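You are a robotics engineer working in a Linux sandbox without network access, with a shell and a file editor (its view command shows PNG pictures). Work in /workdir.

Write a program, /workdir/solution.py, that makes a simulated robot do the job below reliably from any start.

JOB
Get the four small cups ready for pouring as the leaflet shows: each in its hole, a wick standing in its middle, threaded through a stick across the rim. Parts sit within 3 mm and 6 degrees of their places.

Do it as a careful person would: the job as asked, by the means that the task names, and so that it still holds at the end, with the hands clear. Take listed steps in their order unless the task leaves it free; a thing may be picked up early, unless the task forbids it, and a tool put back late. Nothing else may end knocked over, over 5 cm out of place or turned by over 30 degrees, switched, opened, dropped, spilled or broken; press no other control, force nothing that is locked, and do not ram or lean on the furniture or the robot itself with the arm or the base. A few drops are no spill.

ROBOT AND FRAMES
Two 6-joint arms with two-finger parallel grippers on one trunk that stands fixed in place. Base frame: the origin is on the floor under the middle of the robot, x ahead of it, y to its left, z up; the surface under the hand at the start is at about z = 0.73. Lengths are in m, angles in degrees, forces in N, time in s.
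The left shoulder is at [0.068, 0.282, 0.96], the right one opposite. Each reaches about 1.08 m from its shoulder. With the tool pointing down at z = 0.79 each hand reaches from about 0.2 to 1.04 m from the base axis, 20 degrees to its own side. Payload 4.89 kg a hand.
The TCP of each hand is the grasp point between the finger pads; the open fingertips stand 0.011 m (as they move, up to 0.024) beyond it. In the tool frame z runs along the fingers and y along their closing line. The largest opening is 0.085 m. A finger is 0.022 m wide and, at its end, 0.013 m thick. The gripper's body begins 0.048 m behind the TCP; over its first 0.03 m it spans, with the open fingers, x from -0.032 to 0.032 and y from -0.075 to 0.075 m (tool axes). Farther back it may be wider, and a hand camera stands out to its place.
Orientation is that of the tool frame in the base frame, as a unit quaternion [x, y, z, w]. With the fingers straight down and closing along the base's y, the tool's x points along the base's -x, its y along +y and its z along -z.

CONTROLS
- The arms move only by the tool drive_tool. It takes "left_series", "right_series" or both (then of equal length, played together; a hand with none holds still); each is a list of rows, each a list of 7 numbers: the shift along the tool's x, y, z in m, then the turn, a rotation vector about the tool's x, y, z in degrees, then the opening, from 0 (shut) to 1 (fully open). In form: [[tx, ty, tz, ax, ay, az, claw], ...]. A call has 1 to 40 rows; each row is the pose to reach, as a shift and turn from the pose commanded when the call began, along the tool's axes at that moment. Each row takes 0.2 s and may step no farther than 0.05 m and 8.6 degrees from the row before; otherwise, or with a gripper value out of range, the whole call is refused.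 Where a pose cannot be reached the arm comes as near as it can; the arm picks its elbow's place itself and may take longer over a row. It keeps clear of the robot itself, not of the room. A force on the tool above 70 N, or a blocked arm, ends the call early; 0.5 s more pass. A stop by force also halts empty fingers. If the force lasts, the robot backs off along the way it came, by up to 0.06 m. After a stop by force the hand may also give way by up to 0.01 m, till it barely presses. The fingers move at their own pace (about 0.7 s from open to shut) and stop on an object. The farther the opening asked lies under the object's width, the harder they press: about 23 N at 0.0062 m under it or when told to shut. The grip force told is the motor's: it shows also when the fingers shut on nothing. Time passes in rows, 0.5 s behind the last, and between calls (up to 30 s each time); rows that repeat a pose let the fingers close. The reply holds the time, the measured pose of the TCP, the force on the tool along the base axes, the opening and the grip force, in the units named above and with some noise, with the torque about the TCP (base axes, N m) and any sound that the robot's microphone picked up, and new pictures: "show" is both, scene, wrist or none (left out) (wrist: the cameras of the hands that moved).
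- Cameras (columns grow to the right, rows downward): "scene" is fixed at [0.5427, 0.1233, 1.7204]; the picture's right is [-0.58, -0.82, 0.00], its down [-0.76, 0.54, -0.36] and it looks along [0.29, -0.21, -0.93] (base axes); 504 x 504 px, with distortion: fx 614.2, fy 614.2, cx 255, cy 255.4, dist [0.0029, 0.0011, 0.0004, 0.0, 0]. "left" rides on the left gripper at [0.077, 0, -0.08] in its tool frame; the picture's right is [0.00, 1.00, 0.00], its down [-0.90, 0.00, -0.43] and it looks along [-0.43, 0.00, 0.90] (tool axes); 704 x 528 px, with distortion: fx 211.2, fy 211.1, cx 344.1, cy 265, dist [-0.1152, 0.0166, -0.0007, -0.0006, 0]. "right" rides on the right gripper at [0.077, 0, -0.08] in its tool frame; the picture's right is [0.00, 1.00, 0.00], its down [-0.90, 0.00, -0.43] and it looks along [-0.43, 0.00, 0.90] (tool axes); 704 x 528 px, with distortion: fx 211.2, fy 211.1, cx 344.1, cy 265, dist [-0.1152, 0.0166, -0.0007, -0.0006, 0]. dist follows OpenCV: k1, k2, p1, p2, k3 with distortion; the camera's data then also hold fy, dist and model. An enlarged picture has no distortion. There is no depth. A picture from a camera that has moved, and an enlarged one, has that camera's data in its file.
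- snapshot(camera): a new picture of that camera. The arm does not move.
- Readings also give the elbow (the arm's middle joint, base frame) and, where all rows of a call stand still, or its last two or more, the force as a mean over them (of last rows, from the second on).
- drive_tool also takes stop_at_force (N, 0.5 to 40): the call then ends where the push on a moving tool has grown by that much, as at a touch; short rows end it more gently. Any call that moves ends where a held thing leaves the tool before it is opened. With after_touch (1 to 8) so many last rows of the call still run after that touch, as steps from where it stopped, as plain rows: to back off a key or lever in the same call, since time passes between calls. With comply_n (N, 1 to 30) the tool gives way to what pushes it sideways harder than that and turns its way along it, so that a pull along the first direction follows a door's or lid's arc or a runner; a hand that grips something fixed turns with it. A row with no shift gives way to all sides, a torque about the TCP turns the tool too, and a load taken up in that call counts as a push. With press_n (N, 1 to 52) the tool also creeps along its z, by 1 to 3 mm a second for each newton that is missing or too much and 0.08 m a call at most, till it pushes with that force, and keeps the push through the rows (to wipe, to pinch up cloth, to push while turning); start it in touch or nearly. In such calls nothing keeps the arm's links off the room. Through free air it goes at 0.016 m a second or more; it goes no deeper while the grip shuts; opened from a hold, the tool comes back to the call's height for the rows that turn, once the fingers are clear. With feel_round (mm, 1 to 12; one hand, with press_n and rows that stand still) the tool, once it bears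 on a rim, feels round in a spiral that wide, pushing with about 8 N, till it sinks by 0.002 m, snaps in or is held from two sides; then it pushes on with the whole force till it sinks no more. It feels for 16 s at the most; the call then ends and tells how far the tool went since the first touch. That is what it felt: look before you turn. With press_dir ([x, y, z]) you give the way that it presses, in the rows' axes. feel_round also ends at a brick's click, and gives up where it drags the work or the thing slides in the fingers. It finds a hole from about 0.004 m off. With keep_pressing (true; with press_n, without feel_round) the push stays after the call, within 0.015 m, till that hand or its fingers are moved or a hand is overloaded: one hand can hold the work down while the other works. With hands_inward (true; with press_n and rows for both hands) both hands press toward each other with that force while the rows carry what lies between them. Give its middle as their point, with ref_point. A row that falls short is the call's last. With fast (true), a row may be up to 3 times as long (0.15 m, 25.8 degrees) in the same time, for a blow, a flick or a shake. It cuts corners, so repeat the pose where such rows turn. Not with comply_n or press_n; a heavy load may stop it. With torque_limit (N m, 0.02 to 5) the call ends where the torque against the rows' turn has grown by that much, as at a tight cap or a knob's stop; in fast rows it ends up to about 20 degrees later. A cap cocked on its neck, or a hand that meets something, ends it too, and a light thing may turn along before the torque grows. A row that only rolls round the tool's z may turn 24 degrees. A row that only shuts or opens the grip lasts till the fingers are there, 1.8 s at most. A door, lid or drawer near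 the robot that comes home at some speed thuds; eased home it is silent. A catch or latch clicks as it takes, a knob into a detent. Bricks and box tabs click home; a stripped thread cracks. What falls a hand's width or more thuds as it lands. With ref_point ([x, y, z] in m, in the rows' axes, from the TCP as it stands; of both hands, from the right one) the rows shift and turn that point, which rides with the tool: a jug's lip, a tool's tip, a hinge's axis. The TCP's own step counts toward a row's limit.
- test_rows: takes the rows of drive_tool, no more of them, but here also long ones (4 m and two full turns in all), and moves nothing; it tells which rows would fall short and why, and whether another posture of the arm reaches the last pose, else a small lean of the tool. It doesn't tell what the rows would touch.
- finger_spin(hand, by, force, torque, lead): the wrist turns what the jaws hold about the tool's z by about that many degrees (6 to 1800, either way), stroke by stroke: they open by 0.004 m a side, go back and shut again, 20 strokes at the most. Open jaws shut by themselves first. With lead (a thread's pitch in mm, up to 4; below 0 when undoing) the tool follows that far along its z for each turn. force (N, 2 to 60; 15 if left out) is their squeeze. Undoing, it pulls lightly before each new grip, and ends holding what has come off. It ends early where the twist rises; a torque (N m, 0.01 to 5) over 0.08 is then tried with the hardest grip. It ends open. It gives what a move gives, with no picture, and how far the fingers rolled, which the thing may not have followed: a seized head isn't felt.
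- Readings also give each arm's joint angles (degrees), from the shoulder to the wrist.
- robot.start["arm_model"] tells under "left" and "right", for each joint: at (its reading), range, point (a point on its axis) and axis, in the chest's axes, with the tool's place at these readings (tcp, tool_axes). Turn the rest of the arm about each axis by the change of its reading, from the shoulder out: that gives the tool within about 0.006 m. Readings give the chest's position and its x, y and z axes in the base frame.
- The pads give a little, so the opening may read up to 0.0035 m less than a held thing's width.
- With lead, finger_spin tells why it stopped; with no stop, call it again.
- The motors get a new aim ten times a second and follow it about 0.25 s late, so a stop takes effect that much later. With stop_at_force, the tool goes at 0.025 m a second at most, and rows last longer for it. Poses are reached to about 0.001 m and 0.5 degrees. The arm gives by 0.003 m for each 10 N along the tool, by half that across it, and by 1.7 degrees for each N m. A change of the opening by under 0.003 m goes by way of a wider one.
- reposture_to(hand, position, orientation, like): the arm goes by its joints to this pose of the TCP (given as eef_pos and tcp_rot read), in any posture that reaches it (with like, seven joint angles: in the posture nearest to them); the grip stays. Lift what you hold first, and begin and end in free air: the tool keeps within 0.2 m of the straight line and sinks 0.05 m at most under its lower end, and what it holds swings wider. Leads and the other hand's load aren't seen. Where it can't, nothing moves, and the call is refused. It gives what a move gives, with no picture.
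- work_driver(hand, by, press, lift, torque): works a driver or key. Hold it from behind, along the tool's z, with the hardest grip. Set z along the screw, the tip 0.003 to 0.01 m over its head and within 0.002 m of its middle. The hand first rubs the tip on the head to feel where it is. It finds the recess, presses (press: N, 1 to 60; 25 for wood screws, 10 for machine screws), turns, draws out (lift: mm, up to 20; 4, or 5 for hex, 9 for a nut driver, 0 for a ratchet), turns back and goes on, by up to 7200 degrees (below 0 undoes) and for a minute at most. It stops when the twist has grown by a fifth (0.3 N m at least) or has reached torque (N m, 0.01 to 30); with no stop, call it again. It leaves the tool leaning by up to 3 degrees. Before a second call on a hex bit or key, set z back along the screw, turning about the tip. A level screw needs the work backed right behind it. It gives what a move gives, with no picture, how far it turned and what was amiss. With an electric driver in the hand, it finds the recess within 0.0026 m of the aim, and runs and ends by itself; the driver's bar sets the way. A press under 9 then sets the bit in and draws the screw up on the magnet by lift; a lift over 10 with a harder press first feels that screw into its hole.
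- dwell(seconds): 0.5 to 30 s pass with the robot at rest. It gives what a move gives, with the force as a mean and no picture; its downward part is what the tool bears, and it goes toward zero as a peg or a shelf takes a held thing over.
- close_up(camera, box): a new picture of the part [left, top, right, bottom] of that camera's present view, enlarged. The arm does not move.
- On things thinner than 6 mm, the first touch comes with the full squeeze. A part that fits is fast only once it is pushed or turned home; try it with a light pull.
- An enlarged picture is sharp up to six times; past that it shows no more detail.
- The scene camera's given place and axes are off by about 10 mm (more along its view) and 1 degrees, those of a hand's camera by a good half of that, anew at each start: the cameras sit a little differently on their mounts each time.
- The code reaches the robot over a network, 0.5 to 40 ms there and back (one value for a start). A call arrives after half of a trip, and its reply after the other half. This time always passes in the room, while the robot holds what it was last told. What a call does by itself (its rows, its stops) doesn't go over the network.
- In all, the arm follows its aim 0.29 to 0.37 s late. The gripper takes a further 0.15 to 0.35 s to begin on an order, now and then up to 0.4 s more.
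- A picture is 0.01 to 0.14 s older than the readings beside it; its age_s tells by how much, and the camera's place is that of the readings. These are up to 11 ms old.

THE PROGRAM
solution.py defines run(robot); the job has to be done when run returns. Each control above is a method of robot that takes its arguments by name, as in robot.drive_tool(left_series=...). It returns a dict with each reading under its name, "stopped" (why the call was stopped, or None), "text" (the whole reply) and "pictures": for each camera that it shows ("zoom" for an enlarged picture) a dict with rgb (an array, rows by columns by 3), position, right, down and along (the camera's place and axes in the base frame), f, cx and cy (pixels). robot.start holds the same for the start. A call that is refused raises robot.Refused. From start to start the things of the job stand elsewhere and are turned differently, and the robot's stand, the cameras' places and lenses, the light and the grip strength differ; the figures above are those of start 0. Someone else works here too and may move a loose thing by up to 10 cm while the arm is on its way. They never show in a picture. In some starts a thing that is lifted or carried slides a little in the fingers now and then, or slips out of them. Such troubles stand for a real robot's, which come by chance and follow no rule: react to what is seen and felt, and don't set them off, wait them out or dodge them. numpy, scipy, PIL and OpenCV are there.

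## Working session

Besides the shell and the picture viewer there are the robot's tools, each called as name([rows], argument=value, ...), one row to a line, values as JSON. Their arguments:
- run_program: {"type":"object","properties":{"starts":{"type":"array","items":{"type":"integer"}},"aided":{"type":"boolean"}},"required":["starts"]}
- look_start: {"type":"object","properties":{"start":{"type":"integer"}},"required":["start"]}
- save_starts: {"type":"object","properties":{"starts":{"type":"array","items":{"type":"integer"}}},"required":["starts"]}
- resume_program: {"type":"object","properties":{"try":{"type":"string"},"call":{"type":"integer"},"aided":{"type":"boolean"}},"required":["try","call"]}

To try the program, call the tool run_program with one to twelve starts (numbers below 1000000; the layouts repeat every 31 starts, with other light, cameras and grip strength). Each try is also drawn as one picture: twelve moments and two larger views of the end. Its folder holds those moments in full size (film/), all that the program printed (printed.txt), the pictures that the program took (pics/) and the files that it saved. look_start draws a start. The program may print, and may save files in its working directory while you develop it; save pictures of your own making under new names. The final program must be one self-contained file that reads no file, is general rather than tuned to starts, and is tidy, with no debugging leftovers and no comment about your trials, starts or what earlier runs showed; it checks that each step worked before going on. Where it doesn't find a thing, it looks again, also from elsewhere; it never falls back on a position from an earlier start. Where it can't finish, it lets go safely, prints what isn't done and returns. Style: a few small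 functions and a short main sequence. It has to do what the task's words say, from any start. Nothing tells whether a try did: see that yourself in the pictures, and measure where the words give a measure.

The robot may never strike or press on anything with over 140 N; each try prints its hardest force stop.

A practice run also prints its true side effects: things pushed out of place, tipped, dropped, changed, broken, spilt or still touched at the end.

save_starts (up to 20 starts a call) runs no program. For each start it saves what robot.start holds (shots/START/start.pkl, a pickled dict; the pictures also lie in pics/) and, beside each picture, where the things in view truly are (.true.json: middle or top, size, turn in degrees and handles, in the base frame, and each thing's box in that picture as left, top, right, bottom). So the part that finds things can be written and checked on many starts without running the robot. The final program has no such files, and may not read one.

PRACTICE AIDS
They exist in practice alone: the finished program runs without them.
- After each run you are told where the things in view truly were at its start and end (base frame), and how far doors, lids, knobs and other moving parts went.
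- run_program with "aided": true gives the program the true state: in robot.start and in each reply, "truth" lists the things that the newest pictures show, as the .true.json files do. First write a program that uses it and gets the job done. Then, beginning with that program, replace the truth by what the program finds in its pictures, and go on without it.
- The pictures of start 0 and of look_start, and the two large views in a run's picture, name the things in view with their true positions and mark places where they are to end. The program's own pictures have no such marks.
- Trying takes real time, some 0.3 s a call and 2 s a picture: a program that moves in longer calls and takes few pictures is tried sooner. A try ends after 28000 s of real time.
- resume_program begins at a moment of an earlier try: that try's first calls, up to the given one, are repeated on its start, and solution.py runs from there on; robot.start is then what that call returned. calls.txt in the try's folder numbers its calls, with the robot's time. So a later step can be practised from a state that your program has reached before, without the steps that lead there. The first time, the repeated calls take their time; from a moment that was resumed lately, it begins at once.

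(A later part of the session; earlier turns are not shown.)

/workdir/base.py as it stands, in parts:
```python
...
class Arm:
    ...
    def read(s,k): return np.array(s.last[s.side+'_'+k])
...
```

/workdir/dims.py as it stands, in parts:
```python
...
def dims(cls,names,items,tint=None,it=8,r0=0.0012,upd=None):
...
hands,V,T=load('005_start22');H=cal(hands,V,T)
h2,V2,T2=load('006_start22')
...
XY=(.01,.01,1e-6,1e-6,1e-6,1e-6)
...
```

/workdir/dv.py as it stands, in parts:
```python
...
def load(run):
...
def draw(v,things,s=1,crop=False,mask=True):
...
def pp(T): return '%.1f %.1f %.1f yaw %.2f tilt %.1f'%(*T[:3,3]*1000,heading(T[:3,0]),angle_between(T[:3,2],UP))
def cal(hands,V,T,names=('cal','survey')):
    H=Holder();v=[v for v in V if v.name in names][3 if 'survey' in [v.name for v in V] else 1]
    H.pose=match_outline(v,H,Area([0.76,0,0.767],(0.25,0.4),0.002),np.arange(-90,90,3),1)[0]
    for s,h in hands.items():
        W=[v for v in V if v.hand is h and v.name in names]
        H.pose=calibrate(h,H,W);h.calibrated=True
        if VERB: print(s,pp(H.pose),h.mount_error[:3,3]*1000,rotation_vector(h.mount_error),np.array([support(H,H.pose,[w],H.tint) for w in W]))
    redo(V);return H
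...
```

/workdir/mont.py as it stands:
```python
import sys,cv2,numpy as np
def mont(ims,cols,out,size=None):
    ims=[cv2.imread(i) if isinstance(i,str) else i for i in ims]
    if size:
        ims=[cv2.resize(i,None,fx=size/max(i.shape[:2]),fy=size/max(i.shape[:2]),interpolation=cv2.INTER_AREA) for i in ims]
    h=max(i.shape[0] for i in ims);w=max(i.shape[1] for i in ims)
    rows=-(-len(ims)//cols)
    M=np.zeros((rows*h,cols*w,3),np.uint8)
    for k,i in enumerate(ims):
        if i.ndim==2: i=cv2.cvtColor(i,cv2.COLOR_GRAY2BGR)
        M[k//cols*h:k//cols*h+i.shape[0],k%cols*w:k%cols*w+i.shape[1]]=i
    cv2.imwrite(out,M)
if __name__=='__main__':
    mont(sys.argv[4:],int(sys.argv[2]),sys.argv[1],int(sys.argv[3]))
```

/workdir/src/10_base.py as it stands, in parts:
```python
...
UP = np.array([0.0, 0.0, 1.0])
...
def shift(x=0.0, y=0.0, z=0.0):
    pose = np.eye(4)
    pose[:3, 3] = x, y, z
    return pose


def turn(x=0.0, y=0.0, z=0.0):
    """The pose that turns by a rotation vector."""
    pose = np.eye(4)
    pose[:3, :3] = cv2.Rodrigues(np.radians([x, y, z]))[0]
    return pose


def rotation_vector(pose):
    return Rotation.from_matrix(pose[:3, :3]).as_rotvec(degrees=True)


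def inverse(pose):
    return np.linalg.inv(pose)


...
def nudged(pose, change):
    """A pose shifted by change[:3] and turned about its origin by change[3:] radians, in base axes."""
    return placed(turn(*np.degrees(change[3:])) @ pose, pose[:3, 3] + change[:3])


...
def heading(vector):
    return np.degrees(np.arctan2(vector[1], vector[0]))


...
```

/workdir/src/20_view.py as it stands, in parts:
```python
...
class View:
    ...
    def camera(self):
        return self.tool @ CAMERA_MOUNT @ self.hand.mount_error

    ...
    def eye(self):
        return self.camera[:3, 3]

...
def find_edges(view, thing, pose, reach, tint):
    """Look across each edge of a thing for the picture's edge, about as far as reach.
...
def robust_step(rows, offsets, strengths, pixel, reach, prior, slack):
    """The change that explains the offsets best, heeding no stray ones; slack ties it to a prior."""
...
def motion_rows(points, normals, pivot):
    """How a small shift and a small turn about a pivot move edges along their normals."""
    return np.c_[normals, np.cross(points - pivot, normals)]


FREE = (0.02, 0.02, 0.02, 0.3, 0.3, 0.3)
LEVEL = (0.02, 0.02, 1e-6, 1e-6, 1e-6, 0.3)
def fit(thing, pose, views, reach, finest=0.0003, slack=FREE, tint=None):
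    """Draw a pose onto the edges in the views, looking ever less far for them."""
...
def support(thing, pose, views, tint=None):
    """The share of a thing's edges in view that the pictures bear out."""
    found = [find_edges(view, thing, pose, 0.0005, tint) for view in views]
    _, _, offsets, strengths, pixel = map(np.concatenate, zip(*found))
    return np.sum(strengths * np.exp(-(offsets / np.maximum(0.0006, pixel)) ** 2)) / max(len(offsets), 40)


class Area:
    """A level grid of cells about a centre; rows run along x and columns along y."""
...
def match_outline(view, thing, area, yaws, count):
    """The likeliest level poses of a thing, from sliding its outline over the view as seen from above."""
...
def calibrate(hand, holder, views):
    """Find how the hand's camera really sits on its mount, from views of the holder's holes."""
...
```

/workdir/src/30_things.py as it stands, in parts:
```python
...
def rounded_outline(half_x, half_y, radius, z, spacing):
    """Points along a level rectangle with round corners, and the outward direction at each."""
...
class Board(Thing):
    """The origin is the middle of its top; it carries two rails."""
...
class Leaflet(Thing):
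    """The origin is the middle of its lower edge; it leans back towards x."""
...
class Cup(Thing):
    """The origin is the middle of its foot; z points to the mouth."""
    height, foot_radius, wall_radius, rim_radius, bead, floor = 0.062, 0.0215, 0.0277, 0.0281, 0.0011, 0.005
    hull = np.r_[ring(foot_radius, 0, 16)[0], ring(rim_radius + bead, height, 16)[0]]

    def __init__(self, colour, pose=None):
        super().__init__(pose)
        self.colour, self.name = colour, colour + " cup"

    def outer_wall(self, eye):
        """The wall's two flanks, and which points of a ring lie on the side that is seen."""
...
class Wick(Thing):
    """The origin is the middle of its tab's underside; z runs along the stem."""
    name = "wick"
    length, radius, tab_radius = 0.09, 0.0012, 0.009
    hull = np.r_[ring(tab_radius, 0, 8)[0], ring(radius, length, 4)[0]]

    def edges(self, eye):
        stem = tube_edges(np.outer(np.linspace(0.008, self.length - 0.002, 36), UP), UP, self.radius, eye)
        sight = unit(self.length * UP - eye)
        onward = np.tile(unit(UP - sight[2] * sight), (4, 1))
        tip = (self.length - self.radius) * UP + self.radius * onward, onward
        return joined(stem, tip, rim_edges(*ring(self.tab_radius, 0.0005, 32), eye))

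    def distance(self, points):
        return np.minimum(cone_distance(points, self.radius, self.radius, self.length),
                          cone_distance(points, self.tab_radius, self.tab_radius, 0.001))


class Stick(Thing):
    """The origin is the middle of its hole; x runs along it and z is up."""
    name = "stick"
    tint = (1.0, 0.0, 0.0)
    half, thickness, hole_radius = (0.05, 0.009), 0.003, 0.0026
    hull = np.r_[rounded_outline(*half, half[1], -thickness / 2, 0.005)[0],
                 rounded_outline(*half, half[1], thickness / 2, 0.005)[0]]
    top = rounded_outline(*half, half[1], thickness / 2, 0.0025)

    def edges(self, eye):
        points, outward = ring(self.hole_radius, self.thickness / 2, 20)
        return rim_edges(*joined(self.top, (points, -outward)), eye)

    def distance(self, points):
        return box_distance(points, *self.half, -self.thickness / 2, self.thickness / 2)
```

View /workdir/v/a.png

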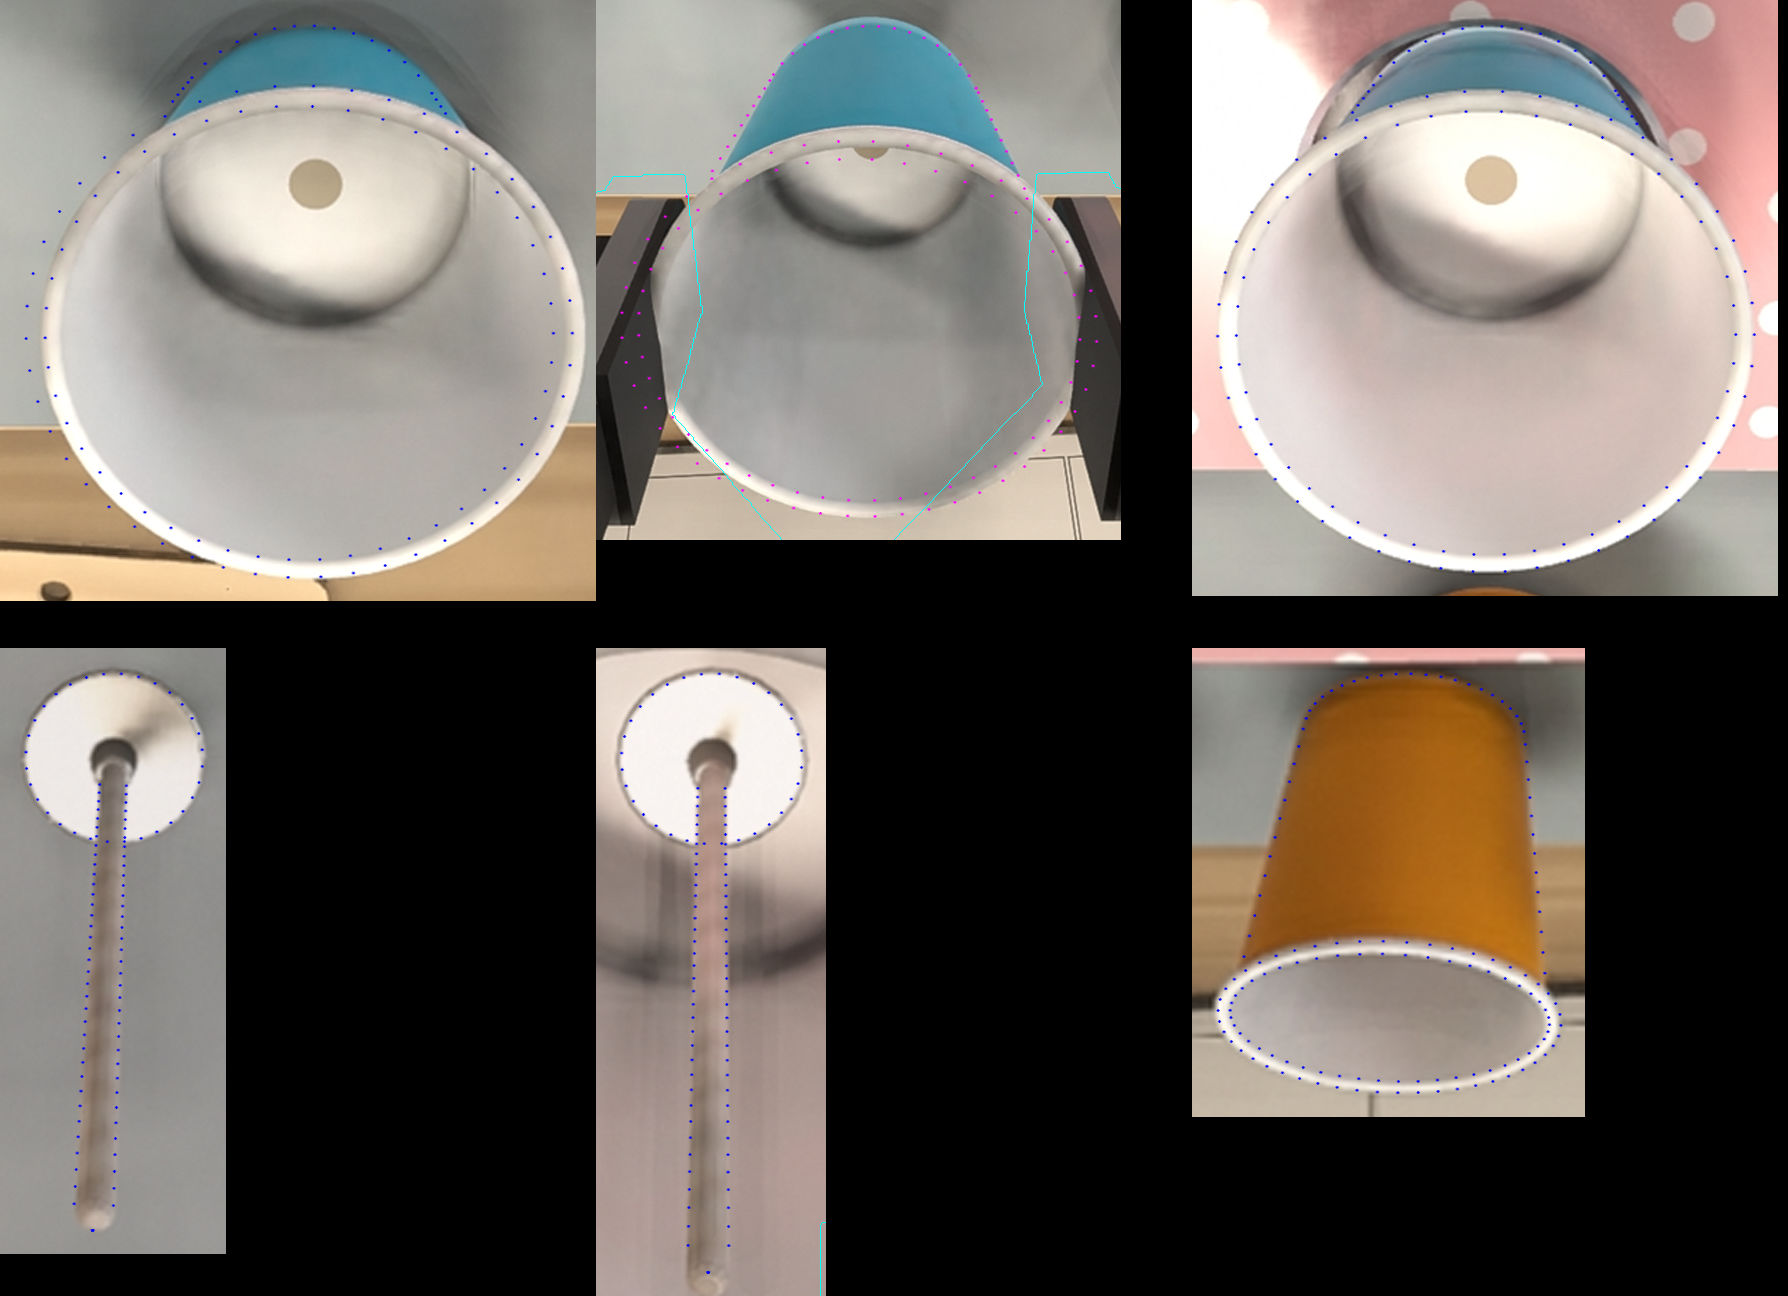

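```bash
cd /workdir && cat > t6.py <<'E'
from dims import *
Cup.foot_radius,Cup.wall_radius,Cup.rim_radius,Cup.bead=.0222,.0285,.0295,.0012
I=[[Cup('blue',shift(0.845,-.1287,0.739)),[V[12]],XY],[Cup('orange',shift(0.845,-.046,0.739)),[V[12],V[13]],XY],[Cup('blue',shift(.8447,-.13,.786)),[V[13]],FREE],[Cup('blue',shift(.738,-.0448,.747)),[V[16]],XY],[Cup('blue',shift(.738,-.0448,.747)),[V[22],V[21]],XY]]
I+=[[Cup(c,shift(0.845,y,0.739)),[V[k]],XY] for c,y in(('orange',-.046),('yellow',.037)) for k in(0,6)]
dims(Cup,['height','foot_radius','wall_radius','rim_radius','bead'],I)
Stick.hx,Stick.hy=0.05,0.009
def upd(): Stick.top=rounded_outline(Stick.hx,Stick.hy,Stick.hy,Stick.thickness/2,0.00251)
upd()
S=[[Stick(shift(.672,-.24,.739)@turn(z=-18)@turn(y=-9)),[V2[0],V2[1]],FREE],[Stick(shift(.739,-.044,.8105)),[V2[7]],(.01,.01,1e-5,.01,.01,.1)],[Stick(shift(.739,-.075,.858)@turn(y=-13)),[V2[3]],FREE]]
dims(Stick,['hx','hy','hole_radius'],S,upd=upd,r0=.002,it=12)
mont([draw(V[12],[I[0][0]],2,True),draw(V[13],[I[2][0]],1.4,True),draw(V[22],[I[4][0]],1.6,True),draw(V2[0],[S[0][0]],1.3),draw(V2[3],[S[2][0]],1.3),draw(V2[7],[S[1][0]],1.3)],3,'v/a.png',640)
E
python3 t6.py
```

```text
{'height': np.float64(62.03), 'foot_radius': np.float64(22.51), 'wall_radius': np.float64(28.74), 'rim_radius': np.float64(29.7), 'bead': np.float64(1.09)}
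   844.7 -128.5 739.0 yaw 0.00 tilt 0.0 0.78
   845.1 -45.5 739.0 yaw 0.00 tilt 0.0 0.85
   848.3 -128.7 783.9 yaw -0.01 tilt 1.6 0.57
   738.0 -44.8 747.0 yaw 0.00 tilt 0.0 0.79
   737.7 -44.5 747.0 yaw 0.00 tilt 0.0 0.72
   845.7 -47.4 739.0 yaw 0.00 tilt 0.0 0.88
   845.5 -47.1 739.0 yaw 0.00 tilt 0.0 0.86
   846.3 36.1 739.0 yaw 0.00 tilt 0.0 0.88
   846.1 36.3 739.0 yaw -0.00 tilt 0.0 0.88
{'hx': np.float64(50.47), 'hy': np.float64(8.95), 'hole_radius': np.float64(2.63)}
   672.5 -239.1 738.7 yaw -18.31 tilt 8.4 0.94
   738.3 -42.9 810.5 yaw -0.35 tilt 0.4 0.86
   740.1 -73.9 856.6 yaw -0.80 tilt 9.0 0.83
```

View /workdir/v/a.png

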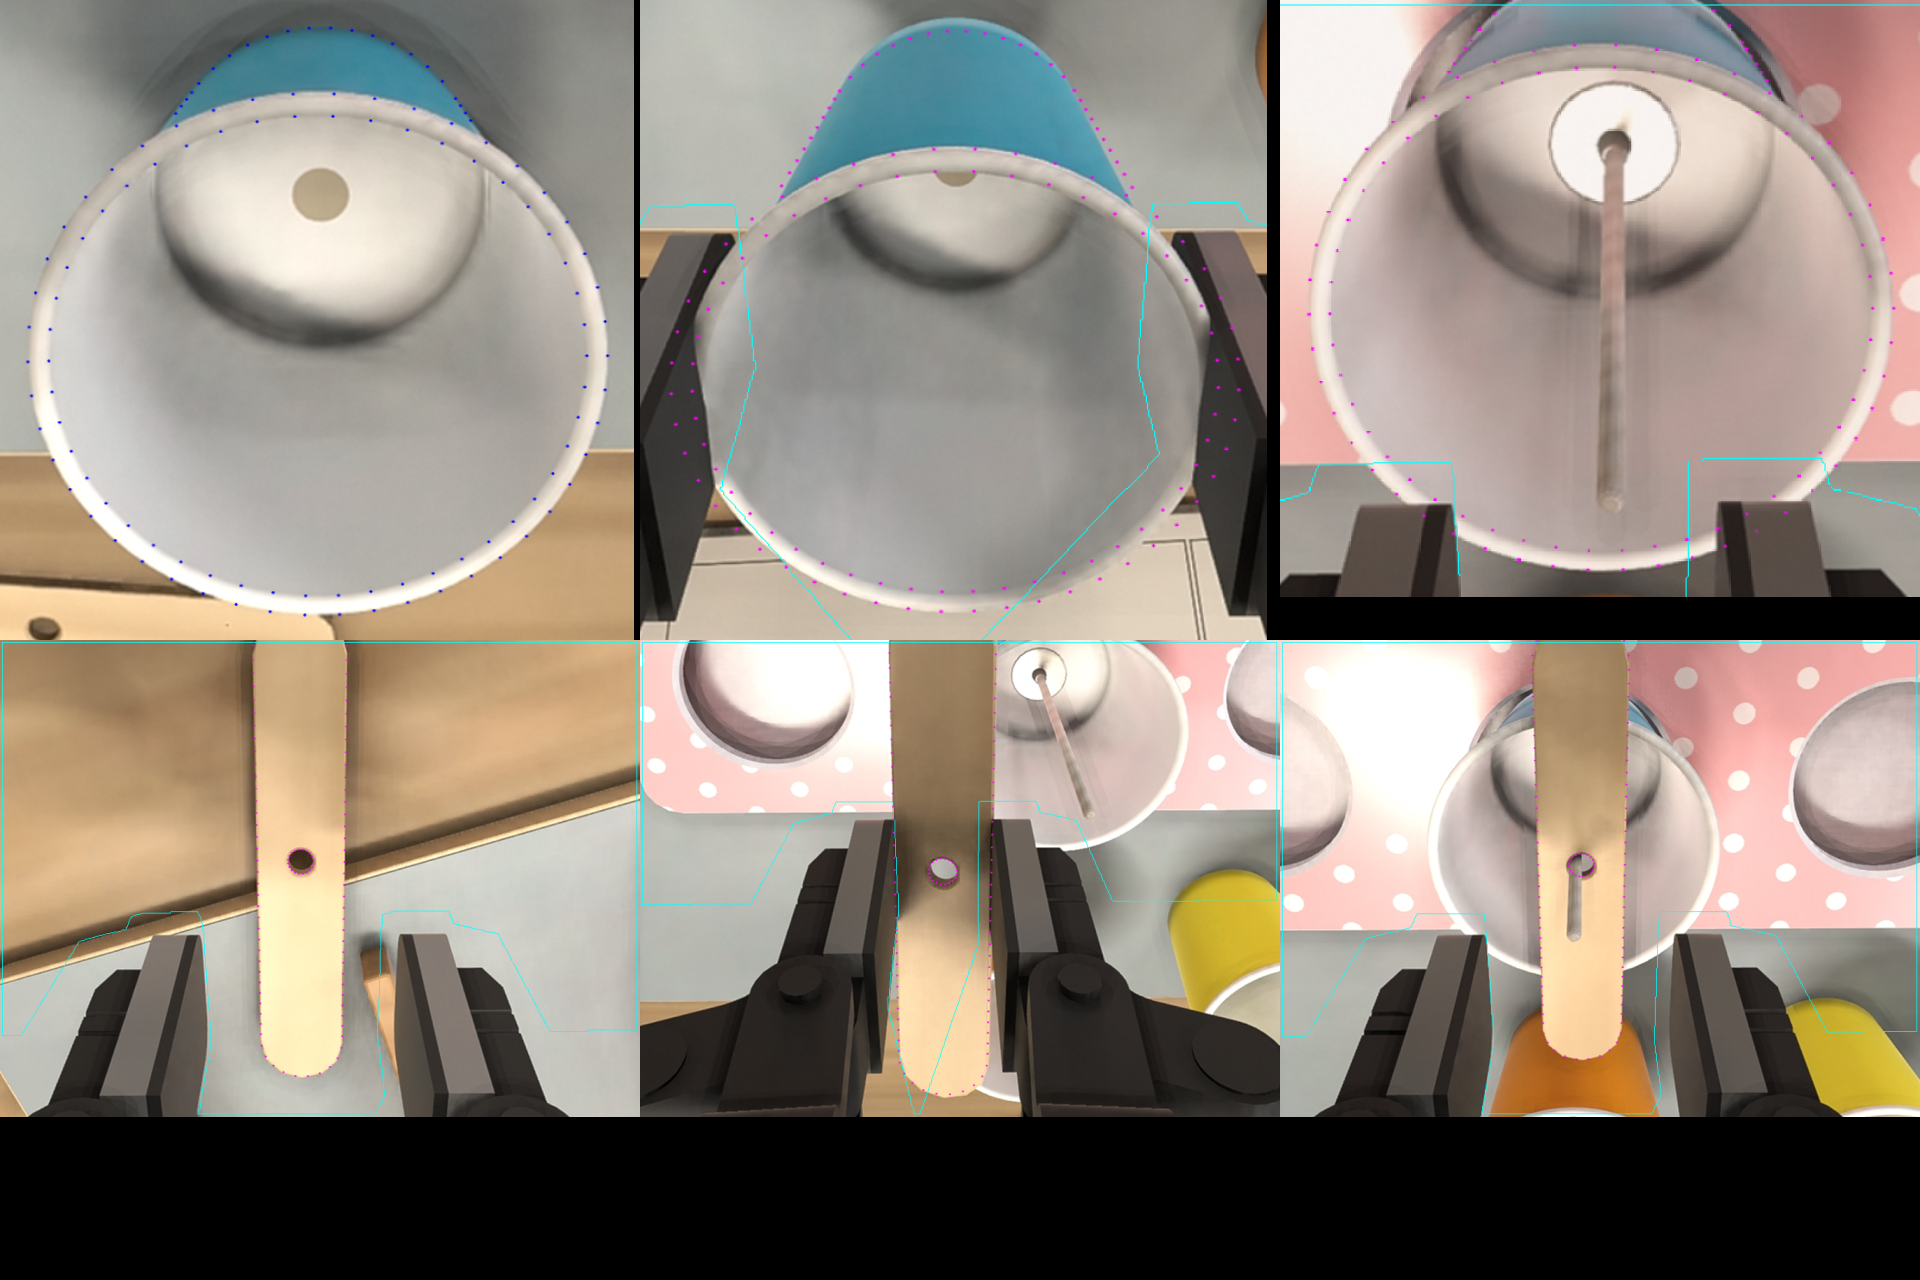

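```bash
cd /workdir && python3 - <<'E'
s=open('src/30_things.py').read()
s=s.replace("0.062, 0.0215, 0.0277, 0.0281, 0.0011, 0.005","0.062, 0.0225, 0.0287, 0.0297, 0.0011, 0.005")
s=s.replace("0.09, 0.0012, 0.009","0.09, 0.00125, 0.0088").replace("(0.05, 0.009), 0.003, 0.0026","(0.0503, 0.009), 0.003, 0.0026")
open('src/30_things.py','w').write(s)
E
cat > t6.py <<'E'
from dims import *
class Oval(Cup):
    a=0.;b=0.;c=0.;d=0.
    def edges(s,eye):
        P,N=Cup.edges(s,eye);t=P[:,2]/s.height
        return P*np.c_[1+(s.a*t+s.c*(1-t))/.03,1+(s.b*t+s.d*(1-t))/.03,1+0*t],N
g=inverse(V[12].tool)
for v in V[13:16]: v.clear[:]=1
I=[[Oval('blue',shift(.8447,-.1285,.739+.8481-.801)),[V[13]],(1e-3,1e-3,1e-5,.01,.01,1e-6)]]
c=Cup('blue',I[0][0].pose)
dims(Oval,['a','b','c','d'],I,r0=.003,it=14)
mont([draw(V[13],[c],1.8,True),draw(V[13],[I[0][0]],1.8,True)],2,'v/a.png')
E
python3 t6.py; grep -n "drive_tool" runs/005_start22/calls.txt | sed -n 1,3p | cut -c1-200; grep -n -i "grip\|width" runs/005_start22/printed.txt | head -20 | cut -c1-220
```

```text
{'a': np.float64(-0.1), 'b': np.float64(-2.51), 'c': np.float64(0.24), 'd': np.float64(-2.41)}
   845.3 -128.9 786.1 yaw -0.00 tilt 0.4 0.72
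1:1 2.5 s drive_tool
3:3 4.5 s drive_tool
5:5 7.5 s drive_tool
66:left_width: 0.002
67:left_gripper_force: 32.7
74:right_width: 0.0724
75:right_gripper_force: 0.0
```

View /workdir/v/a.png

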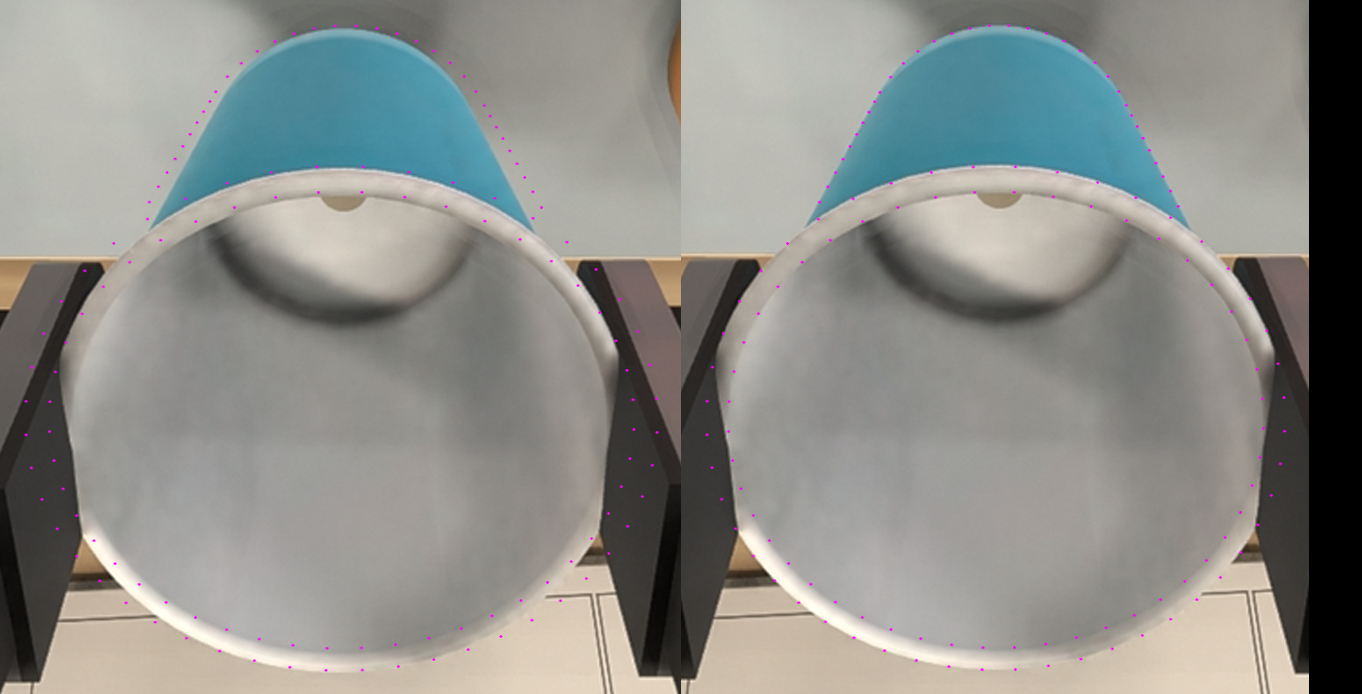

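```bash
cd /workdir && cat > t7.py <<'E'
import dv
from dv import *
dv.VERB=False
for run in('007_start0','007_start6','007_start10','007_start17'):
    hands,V,T=load(run);H=cal(hands,V,T);print('==',run,pp(H.pose),[t['centre'] for t in T if 'holder' in t['name']],[(t['centre'],t['yaw']) for t in T if 'leaf' in t['name']])
    for s,h in hands.items():
        W=[v for v in V if v.hand is h];P=calibrate(h,H,W)
        print(' ',s,pp(P),' '.join(str(np.r_[(Q-P)[:2,3]*1000,heading(Q[:3,0])]) for Q in [fit(H,P,[v],.001,slack=LEVEL,tint=H.tint) for v in W]))
    B=Board();A=Area(H.position-UP*H.height,(0.25,0.45),0.002)
    for k in(3,9):
        P=match_outline(V[k],B,A,np.arange(-30,30,2),1)[0];P=fit(B,P,V,.004,slack=LEVEL,tint=B.tint);print('  board',pp(P),support(B,P,V,B.tint),[t['centre'] for t in T if 'board' in t['name']])
    B.pose=P
    L=Leaflet();A=Area(B.position+[.2,0,-.009],(0.15,0.4),0.002)
    for k in(2,8):
        P=match_outline(V[k],L,A,np.arange(-30,30,2),1)[0];P=fit(L,P,V,.006,slack=(.02,.02,1e-6,1e-6,.1,.2),tint=L.tint);print('  leaf',pp(P),support(L,P,V,L.tint),rotation_vector(P))
    L.pose=P
mont([draw(V[k],[B,L],1.25) for k in (2,1,8,10)],2,'v/a.png')
E
python3 t7.py
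```

```text
== 007_start0 786.7 -5.0 767.3 yaw 0.03 tilt 0.0 [[0.787, -0.005, 0.753]] [([1.119, -0.014, 0.863], -89.0)]
  left 786.8 -5.0 767.4 yaw -0.06 tilt 0.0 [ 0.03 -0.02 -0.06] [ 0.03  0.02 -0.08] [-0.01  0.06 -0.02] [-0.    0.01 -0.06] [-0.12 -0.11 -0.07] [ 0.13 -0.1  -0.08]
  right 786.7 -5.0 767.3 yaw 0.02 tilt 0.0 [ 0.23 -0.05 -0.08] [ 0.05 -0.07 -0.01] [-0.03  0.1   0.07] [-0.08 -0.13  0.03] [-0.1   0.09  0.02] [0.   0.14 0.09]
  board 835.1 -20.3 739.3 yaw -0.03 tilt 0.0 0.6304875019161444 [[0.835, -0.02, 0.74]]
  board 835.1 -20.3 739.3 yaw -0.03 tilt 0.0 0.6304875019161444 [[0.835, -0.02, 0.74]]
  leaf 982.1 2.6 730.3 yaw 1.44 tilt 3.6 0.22044709085554812 [-0.01  3.65  1.44]
  leaf 982.1 2.7 730.3 yaw 1.43 tilt 3.5 0.21998911136150567 [-0.02  3.54  1.43]
== 007_start6 737.3 -104.6 765.6 yaw -0.19 tilt 0.0 [[0.737, -0.105, 0.753]] [([1.066, -0.084, 0.863], -92.0)]
  left 737.1 -105.0 766.0 yaw -0.05 tilt 0.0 [ 0.02  0.1  -0.06] [-0.    0.05 -0.03] [ 0.01 -0.28 -0.12] [-0.2   0.09 -0.06] [ 0.17  0.52 -0.05] [-0.53 -0.77 -0.12]
  right 737.2 -104.6 765.6 yaw -0.20 tilt 0.0 [-0.04  0.35 -0.17] [ 0.06  0.09 -0.21] [-0.02 -0.26 -0.25] [-0.12  0.33 -0.14] [ 0.05 -0.47 -0.19] [-0.99 -1.05  0.25]
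  board 785.3 -120.2 737.6 yaw -0.07 tilt 0.0 0.5629286193223315 [[0.785, -0.12, 0.74]]
  board 785.3 -120.2 737.6 yaw -0.07 tilt 0.0 0.5629286193223315 [[0.785, -0.12, 0.74]]
  leaf 976.2 -72.3 728.6 yaw -2.40 tilt 6.9 0.4925290774212066 [-0.23  6.91 -2.37]
  leaf 981.2 -80.9 728.6 yaw -31.74 tilt 2.7 0.13438238163211147 [ -0.7    2.64 -31.71]
== 007_start10 736.7 -4.9 767.3 yaw -0.02 tilt 0.0 [[0.737, -0.005, 0.753]] [([1.075, -0.022, 0.863], -90.0)]
  left 736.7 -4.8 766.9 yaw -0.02 tilt 0.0 [-0.    0.04 -0.08] [ 0.01  0.04 -0.  ] [ 0.02 -0.06 -0.07] [0.   0.14 0.04] [-0.03  0.09 -0.03] [-0.04 -0.3  -0.05]
  right 736.7 -4.9 767.3 yaw -0.02 tilt 0.0 [ 0.02 -0.09 -0.01] [-0.01 -0.03 -0.01] [ 0.   -0.06 -0.03] [0.02 0.16 0.01] [-0.03  0.15 -0.02] [ 0.26 -0.22 -0.15]
  board 784.9 -20.1 739.3 yaw -0.03 tilt 0.0 0.641682023566735 [[0.785, -0.02, 0.74]]
  board 784.9 -20.1 739.3 yaw -0.03 tilt 0.0 0.6415893244183009 [[0.785, -0.02, 0.74]]
  leaf 931.4 8.4 730.3 yaw 1.48 tilt 2.2 0.22758305843399762 [0.01 2.24 1.48]
  leaf 931.7 -2.7 730.3 yaw 1.51 tilt 3.9 0.234591635738952 [0.   3.94 1.51]
== 007_start17 786.8 -55.0 767.8 yaw -0.02 tilt 0.0 [[0.787, -0.055, 0.753]] [([1.11, -0.006, 0.863], -85.0)]
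  left 787.0 -55.2 766.7 yaw 0.02 tilt 0.0 [-0.07 -0.05  0.01] [-0.01 -0.09  0.  ] [-0.02  0.18  0.02] [ 0.14 -0.11  0.05] [ 0.06 -0.13  0.02] [-0.03  0.16  0.03]
  right 786.8 -55.0 767.9 yaw -0.02 tilt 0.0 [ 0.05 -0.3  -0.  ] [-0.01 -0.15 -0.01] [ 0.03  0.33 -0.08] [0.01 0.06 0.02] [-0.02 -0.07 -0.05] [-0.23  0.08  0.07]
  board 835.0 -70.3 739.8 yaw -0.03 tilt 0.0 0.6174618380815573 [[0.835, -0.07, 0.74]]
  board 835.0 -70.3 739.8 yaw -0.03 tilt 0.0 0.6174753030239524 [[0.835, -0.07, 0.74]]
  leaf 1027.5 -5.5 730.8 yaw 4.86 tilt 1.0 0.2635362410352911 [-0.01  1.01  4.86]
  leaf 1012.2 174.5 730.8 yaw 1.56 tilt 0.3 0.17267032823080325 [-0.01  0.28  1.56]
```

View /workdir/v/a.png

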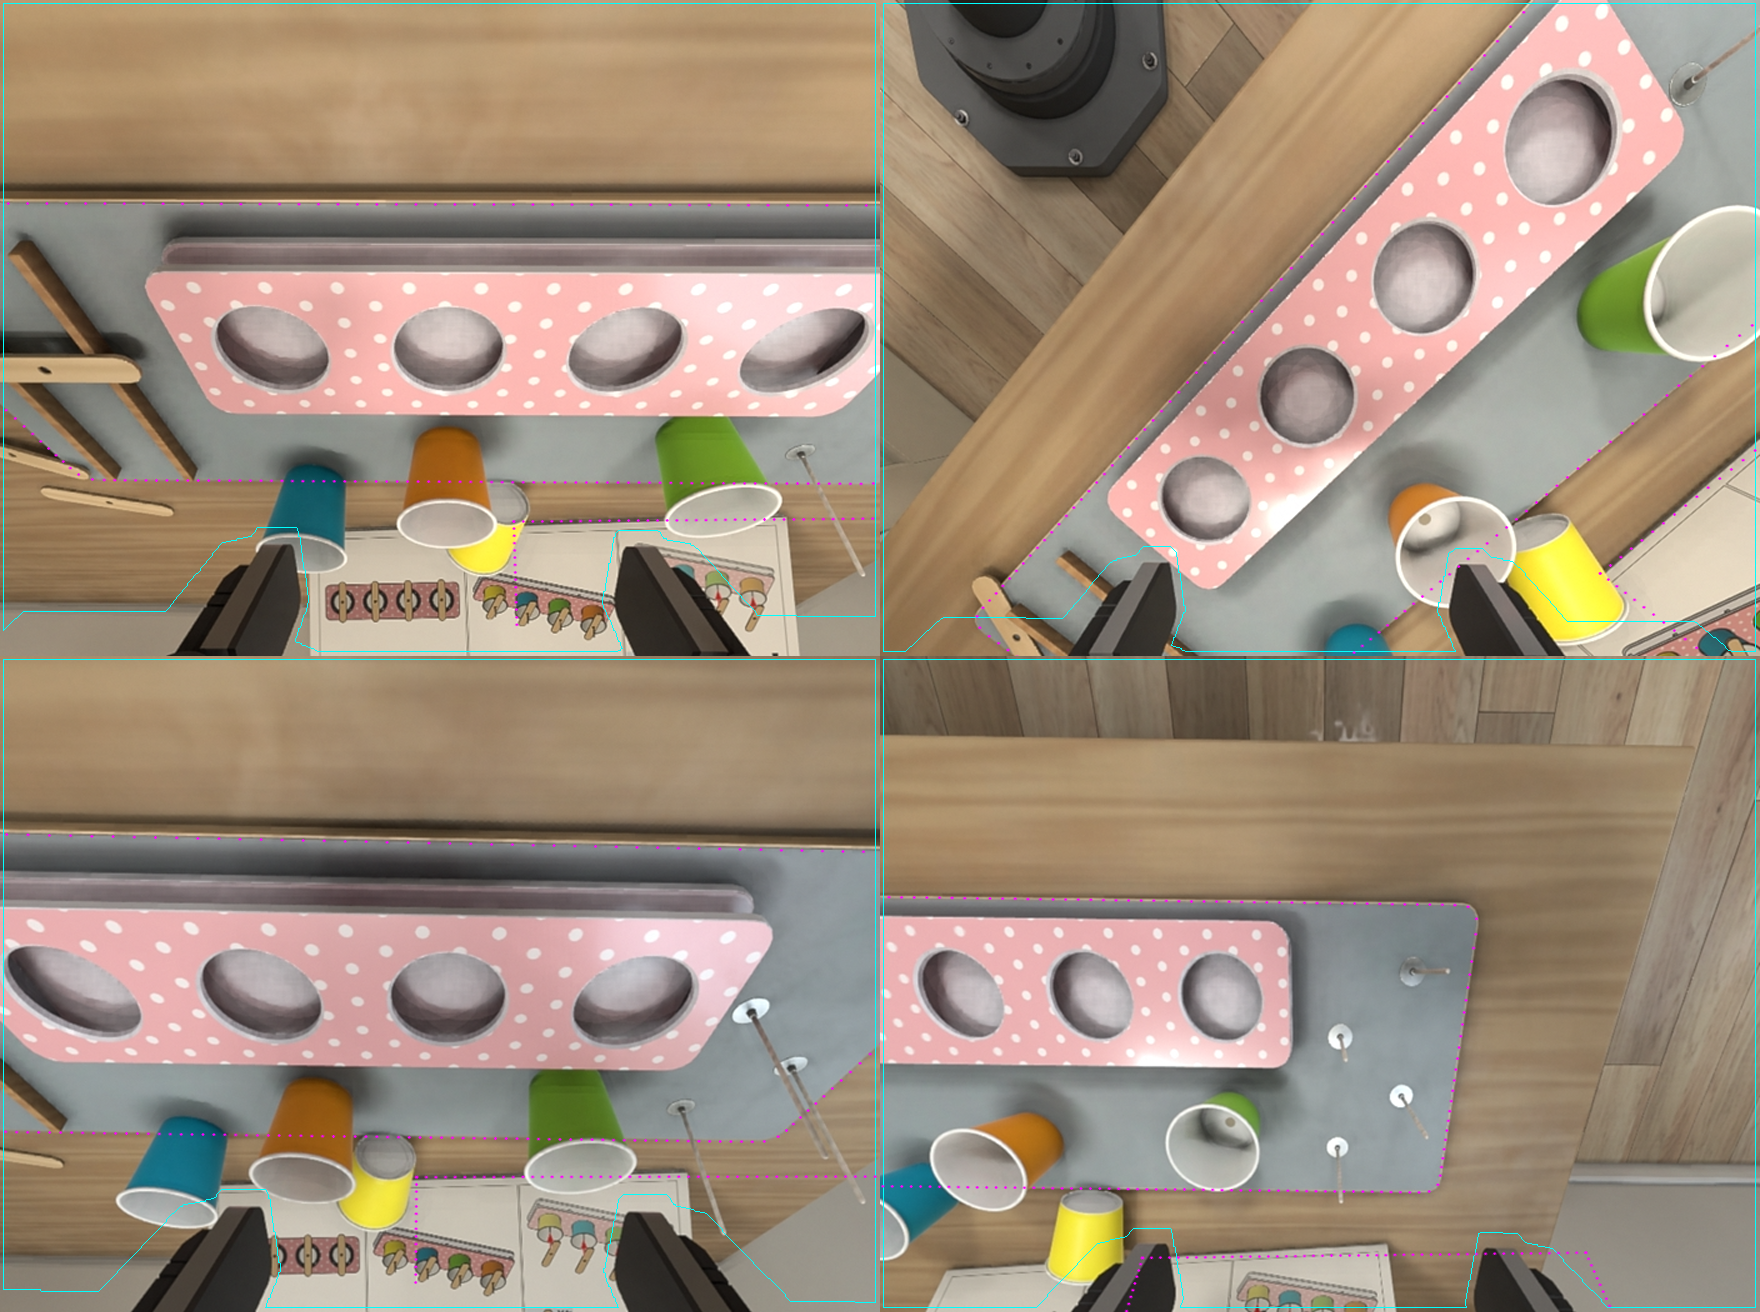

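```bash
cd /workdir && cat > t8.py <<'E'
import dv
from dv import *
dv.VERB=False
def calibrate2(hand, holder, views,sl):
    pose, total = holder.pose, np.zeros(12+4)
    slack = (0.02, 0.02, 0.02, 1e-6, 1e-6, 0.1, 0.01, 0.01, 0.01, 0.02, 0.02, 0.02,*sl)
    for reach in np.geomspace(0.001, 0.0003, 10):
        found = []
        for view in views:
            points, normals, *rest = find_edges(view, holder, pose, reach, holder.tint)
            of_camera = motion_rows(points, normals, view.eye) @ np.kron(np.eye(2), view.camera[:3, :3])
            d=points-view.eye;lat=d-np.outer(d@view.camera[:3,2],view.camera[:3,2])
            found.append((np.c_[motion_rows(points, normals, pose[:3, 3]), -of_camera,np.sum(lat*normals,1),-motion_rows(points,normals,view.tool[:3,3])[:,3:]], *rest))
        change = robust_step(*map(np.concatenate, zip(*found)), reach, -total, slack)
        pose, total = nudged(pose, change[:6]), total + change
        hand.mount_error = hand.mount_error @ nudged(np.eye(4), change[6:12])
        for v in views: v.focal*=1+change[12];v.tool=nudged(v.tool,np.r_[0,0,0,change[13:]])
    return pose,total
for run in('007_start0','007_start6','007_start10','007_start17'):
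  for sl in((.02,1e-7,1e-7,1e-7),(.02,.01,.01,.01)):
    hands,V,T=load(run);H=cal(hands,V,T);print('==',run,[t['centre'] for t in T if 'holder' in t['name']])
    for s,h in hands.items():
        W=[v for v in V if v.hand is h];P,t=calibrate2(h,H,W,sl)
        R=np.array([(fit(H,P,[v],.001,slack=LEVEL,tint=H.tint)-P)[:2,3]*1000 for v in W])
        print(' ',s,pp(P),'f%% %.2f'%(t[12]*100),np.degrees(t[13:]),'rms %.2f'%R.std(),h.mount_error[:3,3]*1000)
E
python3 t8.py
```

```text
== 007_start0 [[0.787, -0.005, 0.753]]
  left 786.8 -4.9 767.4 yaw -0.07 tilt 0.0 f% 0.21 [ 0. -0. -0.] rms 0.07 [-1.04 -0.85 -7.81]
  right 786.8 -5.0 767.4 yaw 0.04 tilt 0.0 f% 0.42 [ 0.  0. -0.] rms 0.07 [3.56 4.41 1.14]
== 007_start0 [[0.787, -0.005, 0.753]]
  left 786.8 -4.8 767.4 yaw -0.08 tilt 0.0 f% 0.22 [ 0.07 -0.01 -0.03] rms 0.08 [-0.76 -0.85 -7.79]
  right 786.6 -4.9 767.2 yaw 0.03 tilt 0.0 f% 0.61 [ 0.06  0.12 -0.07] rms 0.06 [3.7  4.03 0.83]
== 007_start6 [[0.737, -0.105, 0.753]]
  left 737.1 -105.0 766.1 yaw -0.05 tilt 0.0 f% 0.01 [-0. -0.  0.] rms 0.33 [ 1.71  5.28 -7.51]
  right 737.3 -104.6 765.6 yaw -0.18 tilt 0.0 f% 0.35 [-0. -0.  0.] rms 0.46 [-4.72 -1.73 -4.71]
== 007_start6 [[0.737, -0.105, 0.753]]
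  left 737.4 -105.2 766.1 yaw -0.04 tilt 0.0 f% -0.14 [-0.09 -0.07  0.18] rms 0.32 [ 1.65  5.38 -7.07]
  right 737.8 -104.9 765.8 yaw -0.17 tilt 0.0 f% 0.11 [-0.16 -0.23  0.13] rms 0.46 [-5.13 -1.08 -4.26]
== 007_start10 [[0.737, -0.005, 0.753]]
  left 736.8 -4.8 767.0 yaw -0.03 tilt 0.0 f% 0.17 [-0.  0.  0.] rms 0.09 [  1.34   0.34 -13.81]
  right 736.8 -4.9 767.3 yaw -0.01 tilt 0.0 f% 0.22 [-0. -0.  0.] rms 0.12 [  2.18   0.79 -13.26]
== 007_start10 [[0.737, -0.005, 0.753]]
  left 736.8 -5.0 767.0 yaw -0.02 tilt 0.0 f% 0.17 [-0.09  0.    0.06] rms 0.09 [  1.02   0.26 -13.77]
  right 736.8 -5.0 767.4 yaw -0.00 tilt 0.0 f% 0.21 [-0.01 -0.01  0.02] rms 0.12 [  2.14   0.83 -13.31]
== 007_start17 [[0.787, -0.055, 0.753]]
  left 787.0 -55.2 766.7 yaw 0.03 tilt 0.0 f% -0.18 [ 0. -0. -0.] rms 0.10 [-1.45  3.18 -0.85]
  right 786.8 -55.1 767.9 yaw -0.02 tilt 0.0 f% 0.03 [-0.  0. -0.] rms 0.15 [ -3.47   3.15 -15.12]
== 007_start17 [[0.787, -0.055, 0.753]]
  left 787.0 -55.2 766.7 yaw 0.02 tilt 0.0 f% -0.23 [ 0.04 -0.02 -0.12] rms 0.08 [-1.45  3.21 -0.75]
  right 786.8 -55.1 767.8 yaw -0.02 tilt 0.0 f% 0.14 [ 0.02  0.06 -0.26] rms 0.08 [ -3.76   2.99 -15.12]
```

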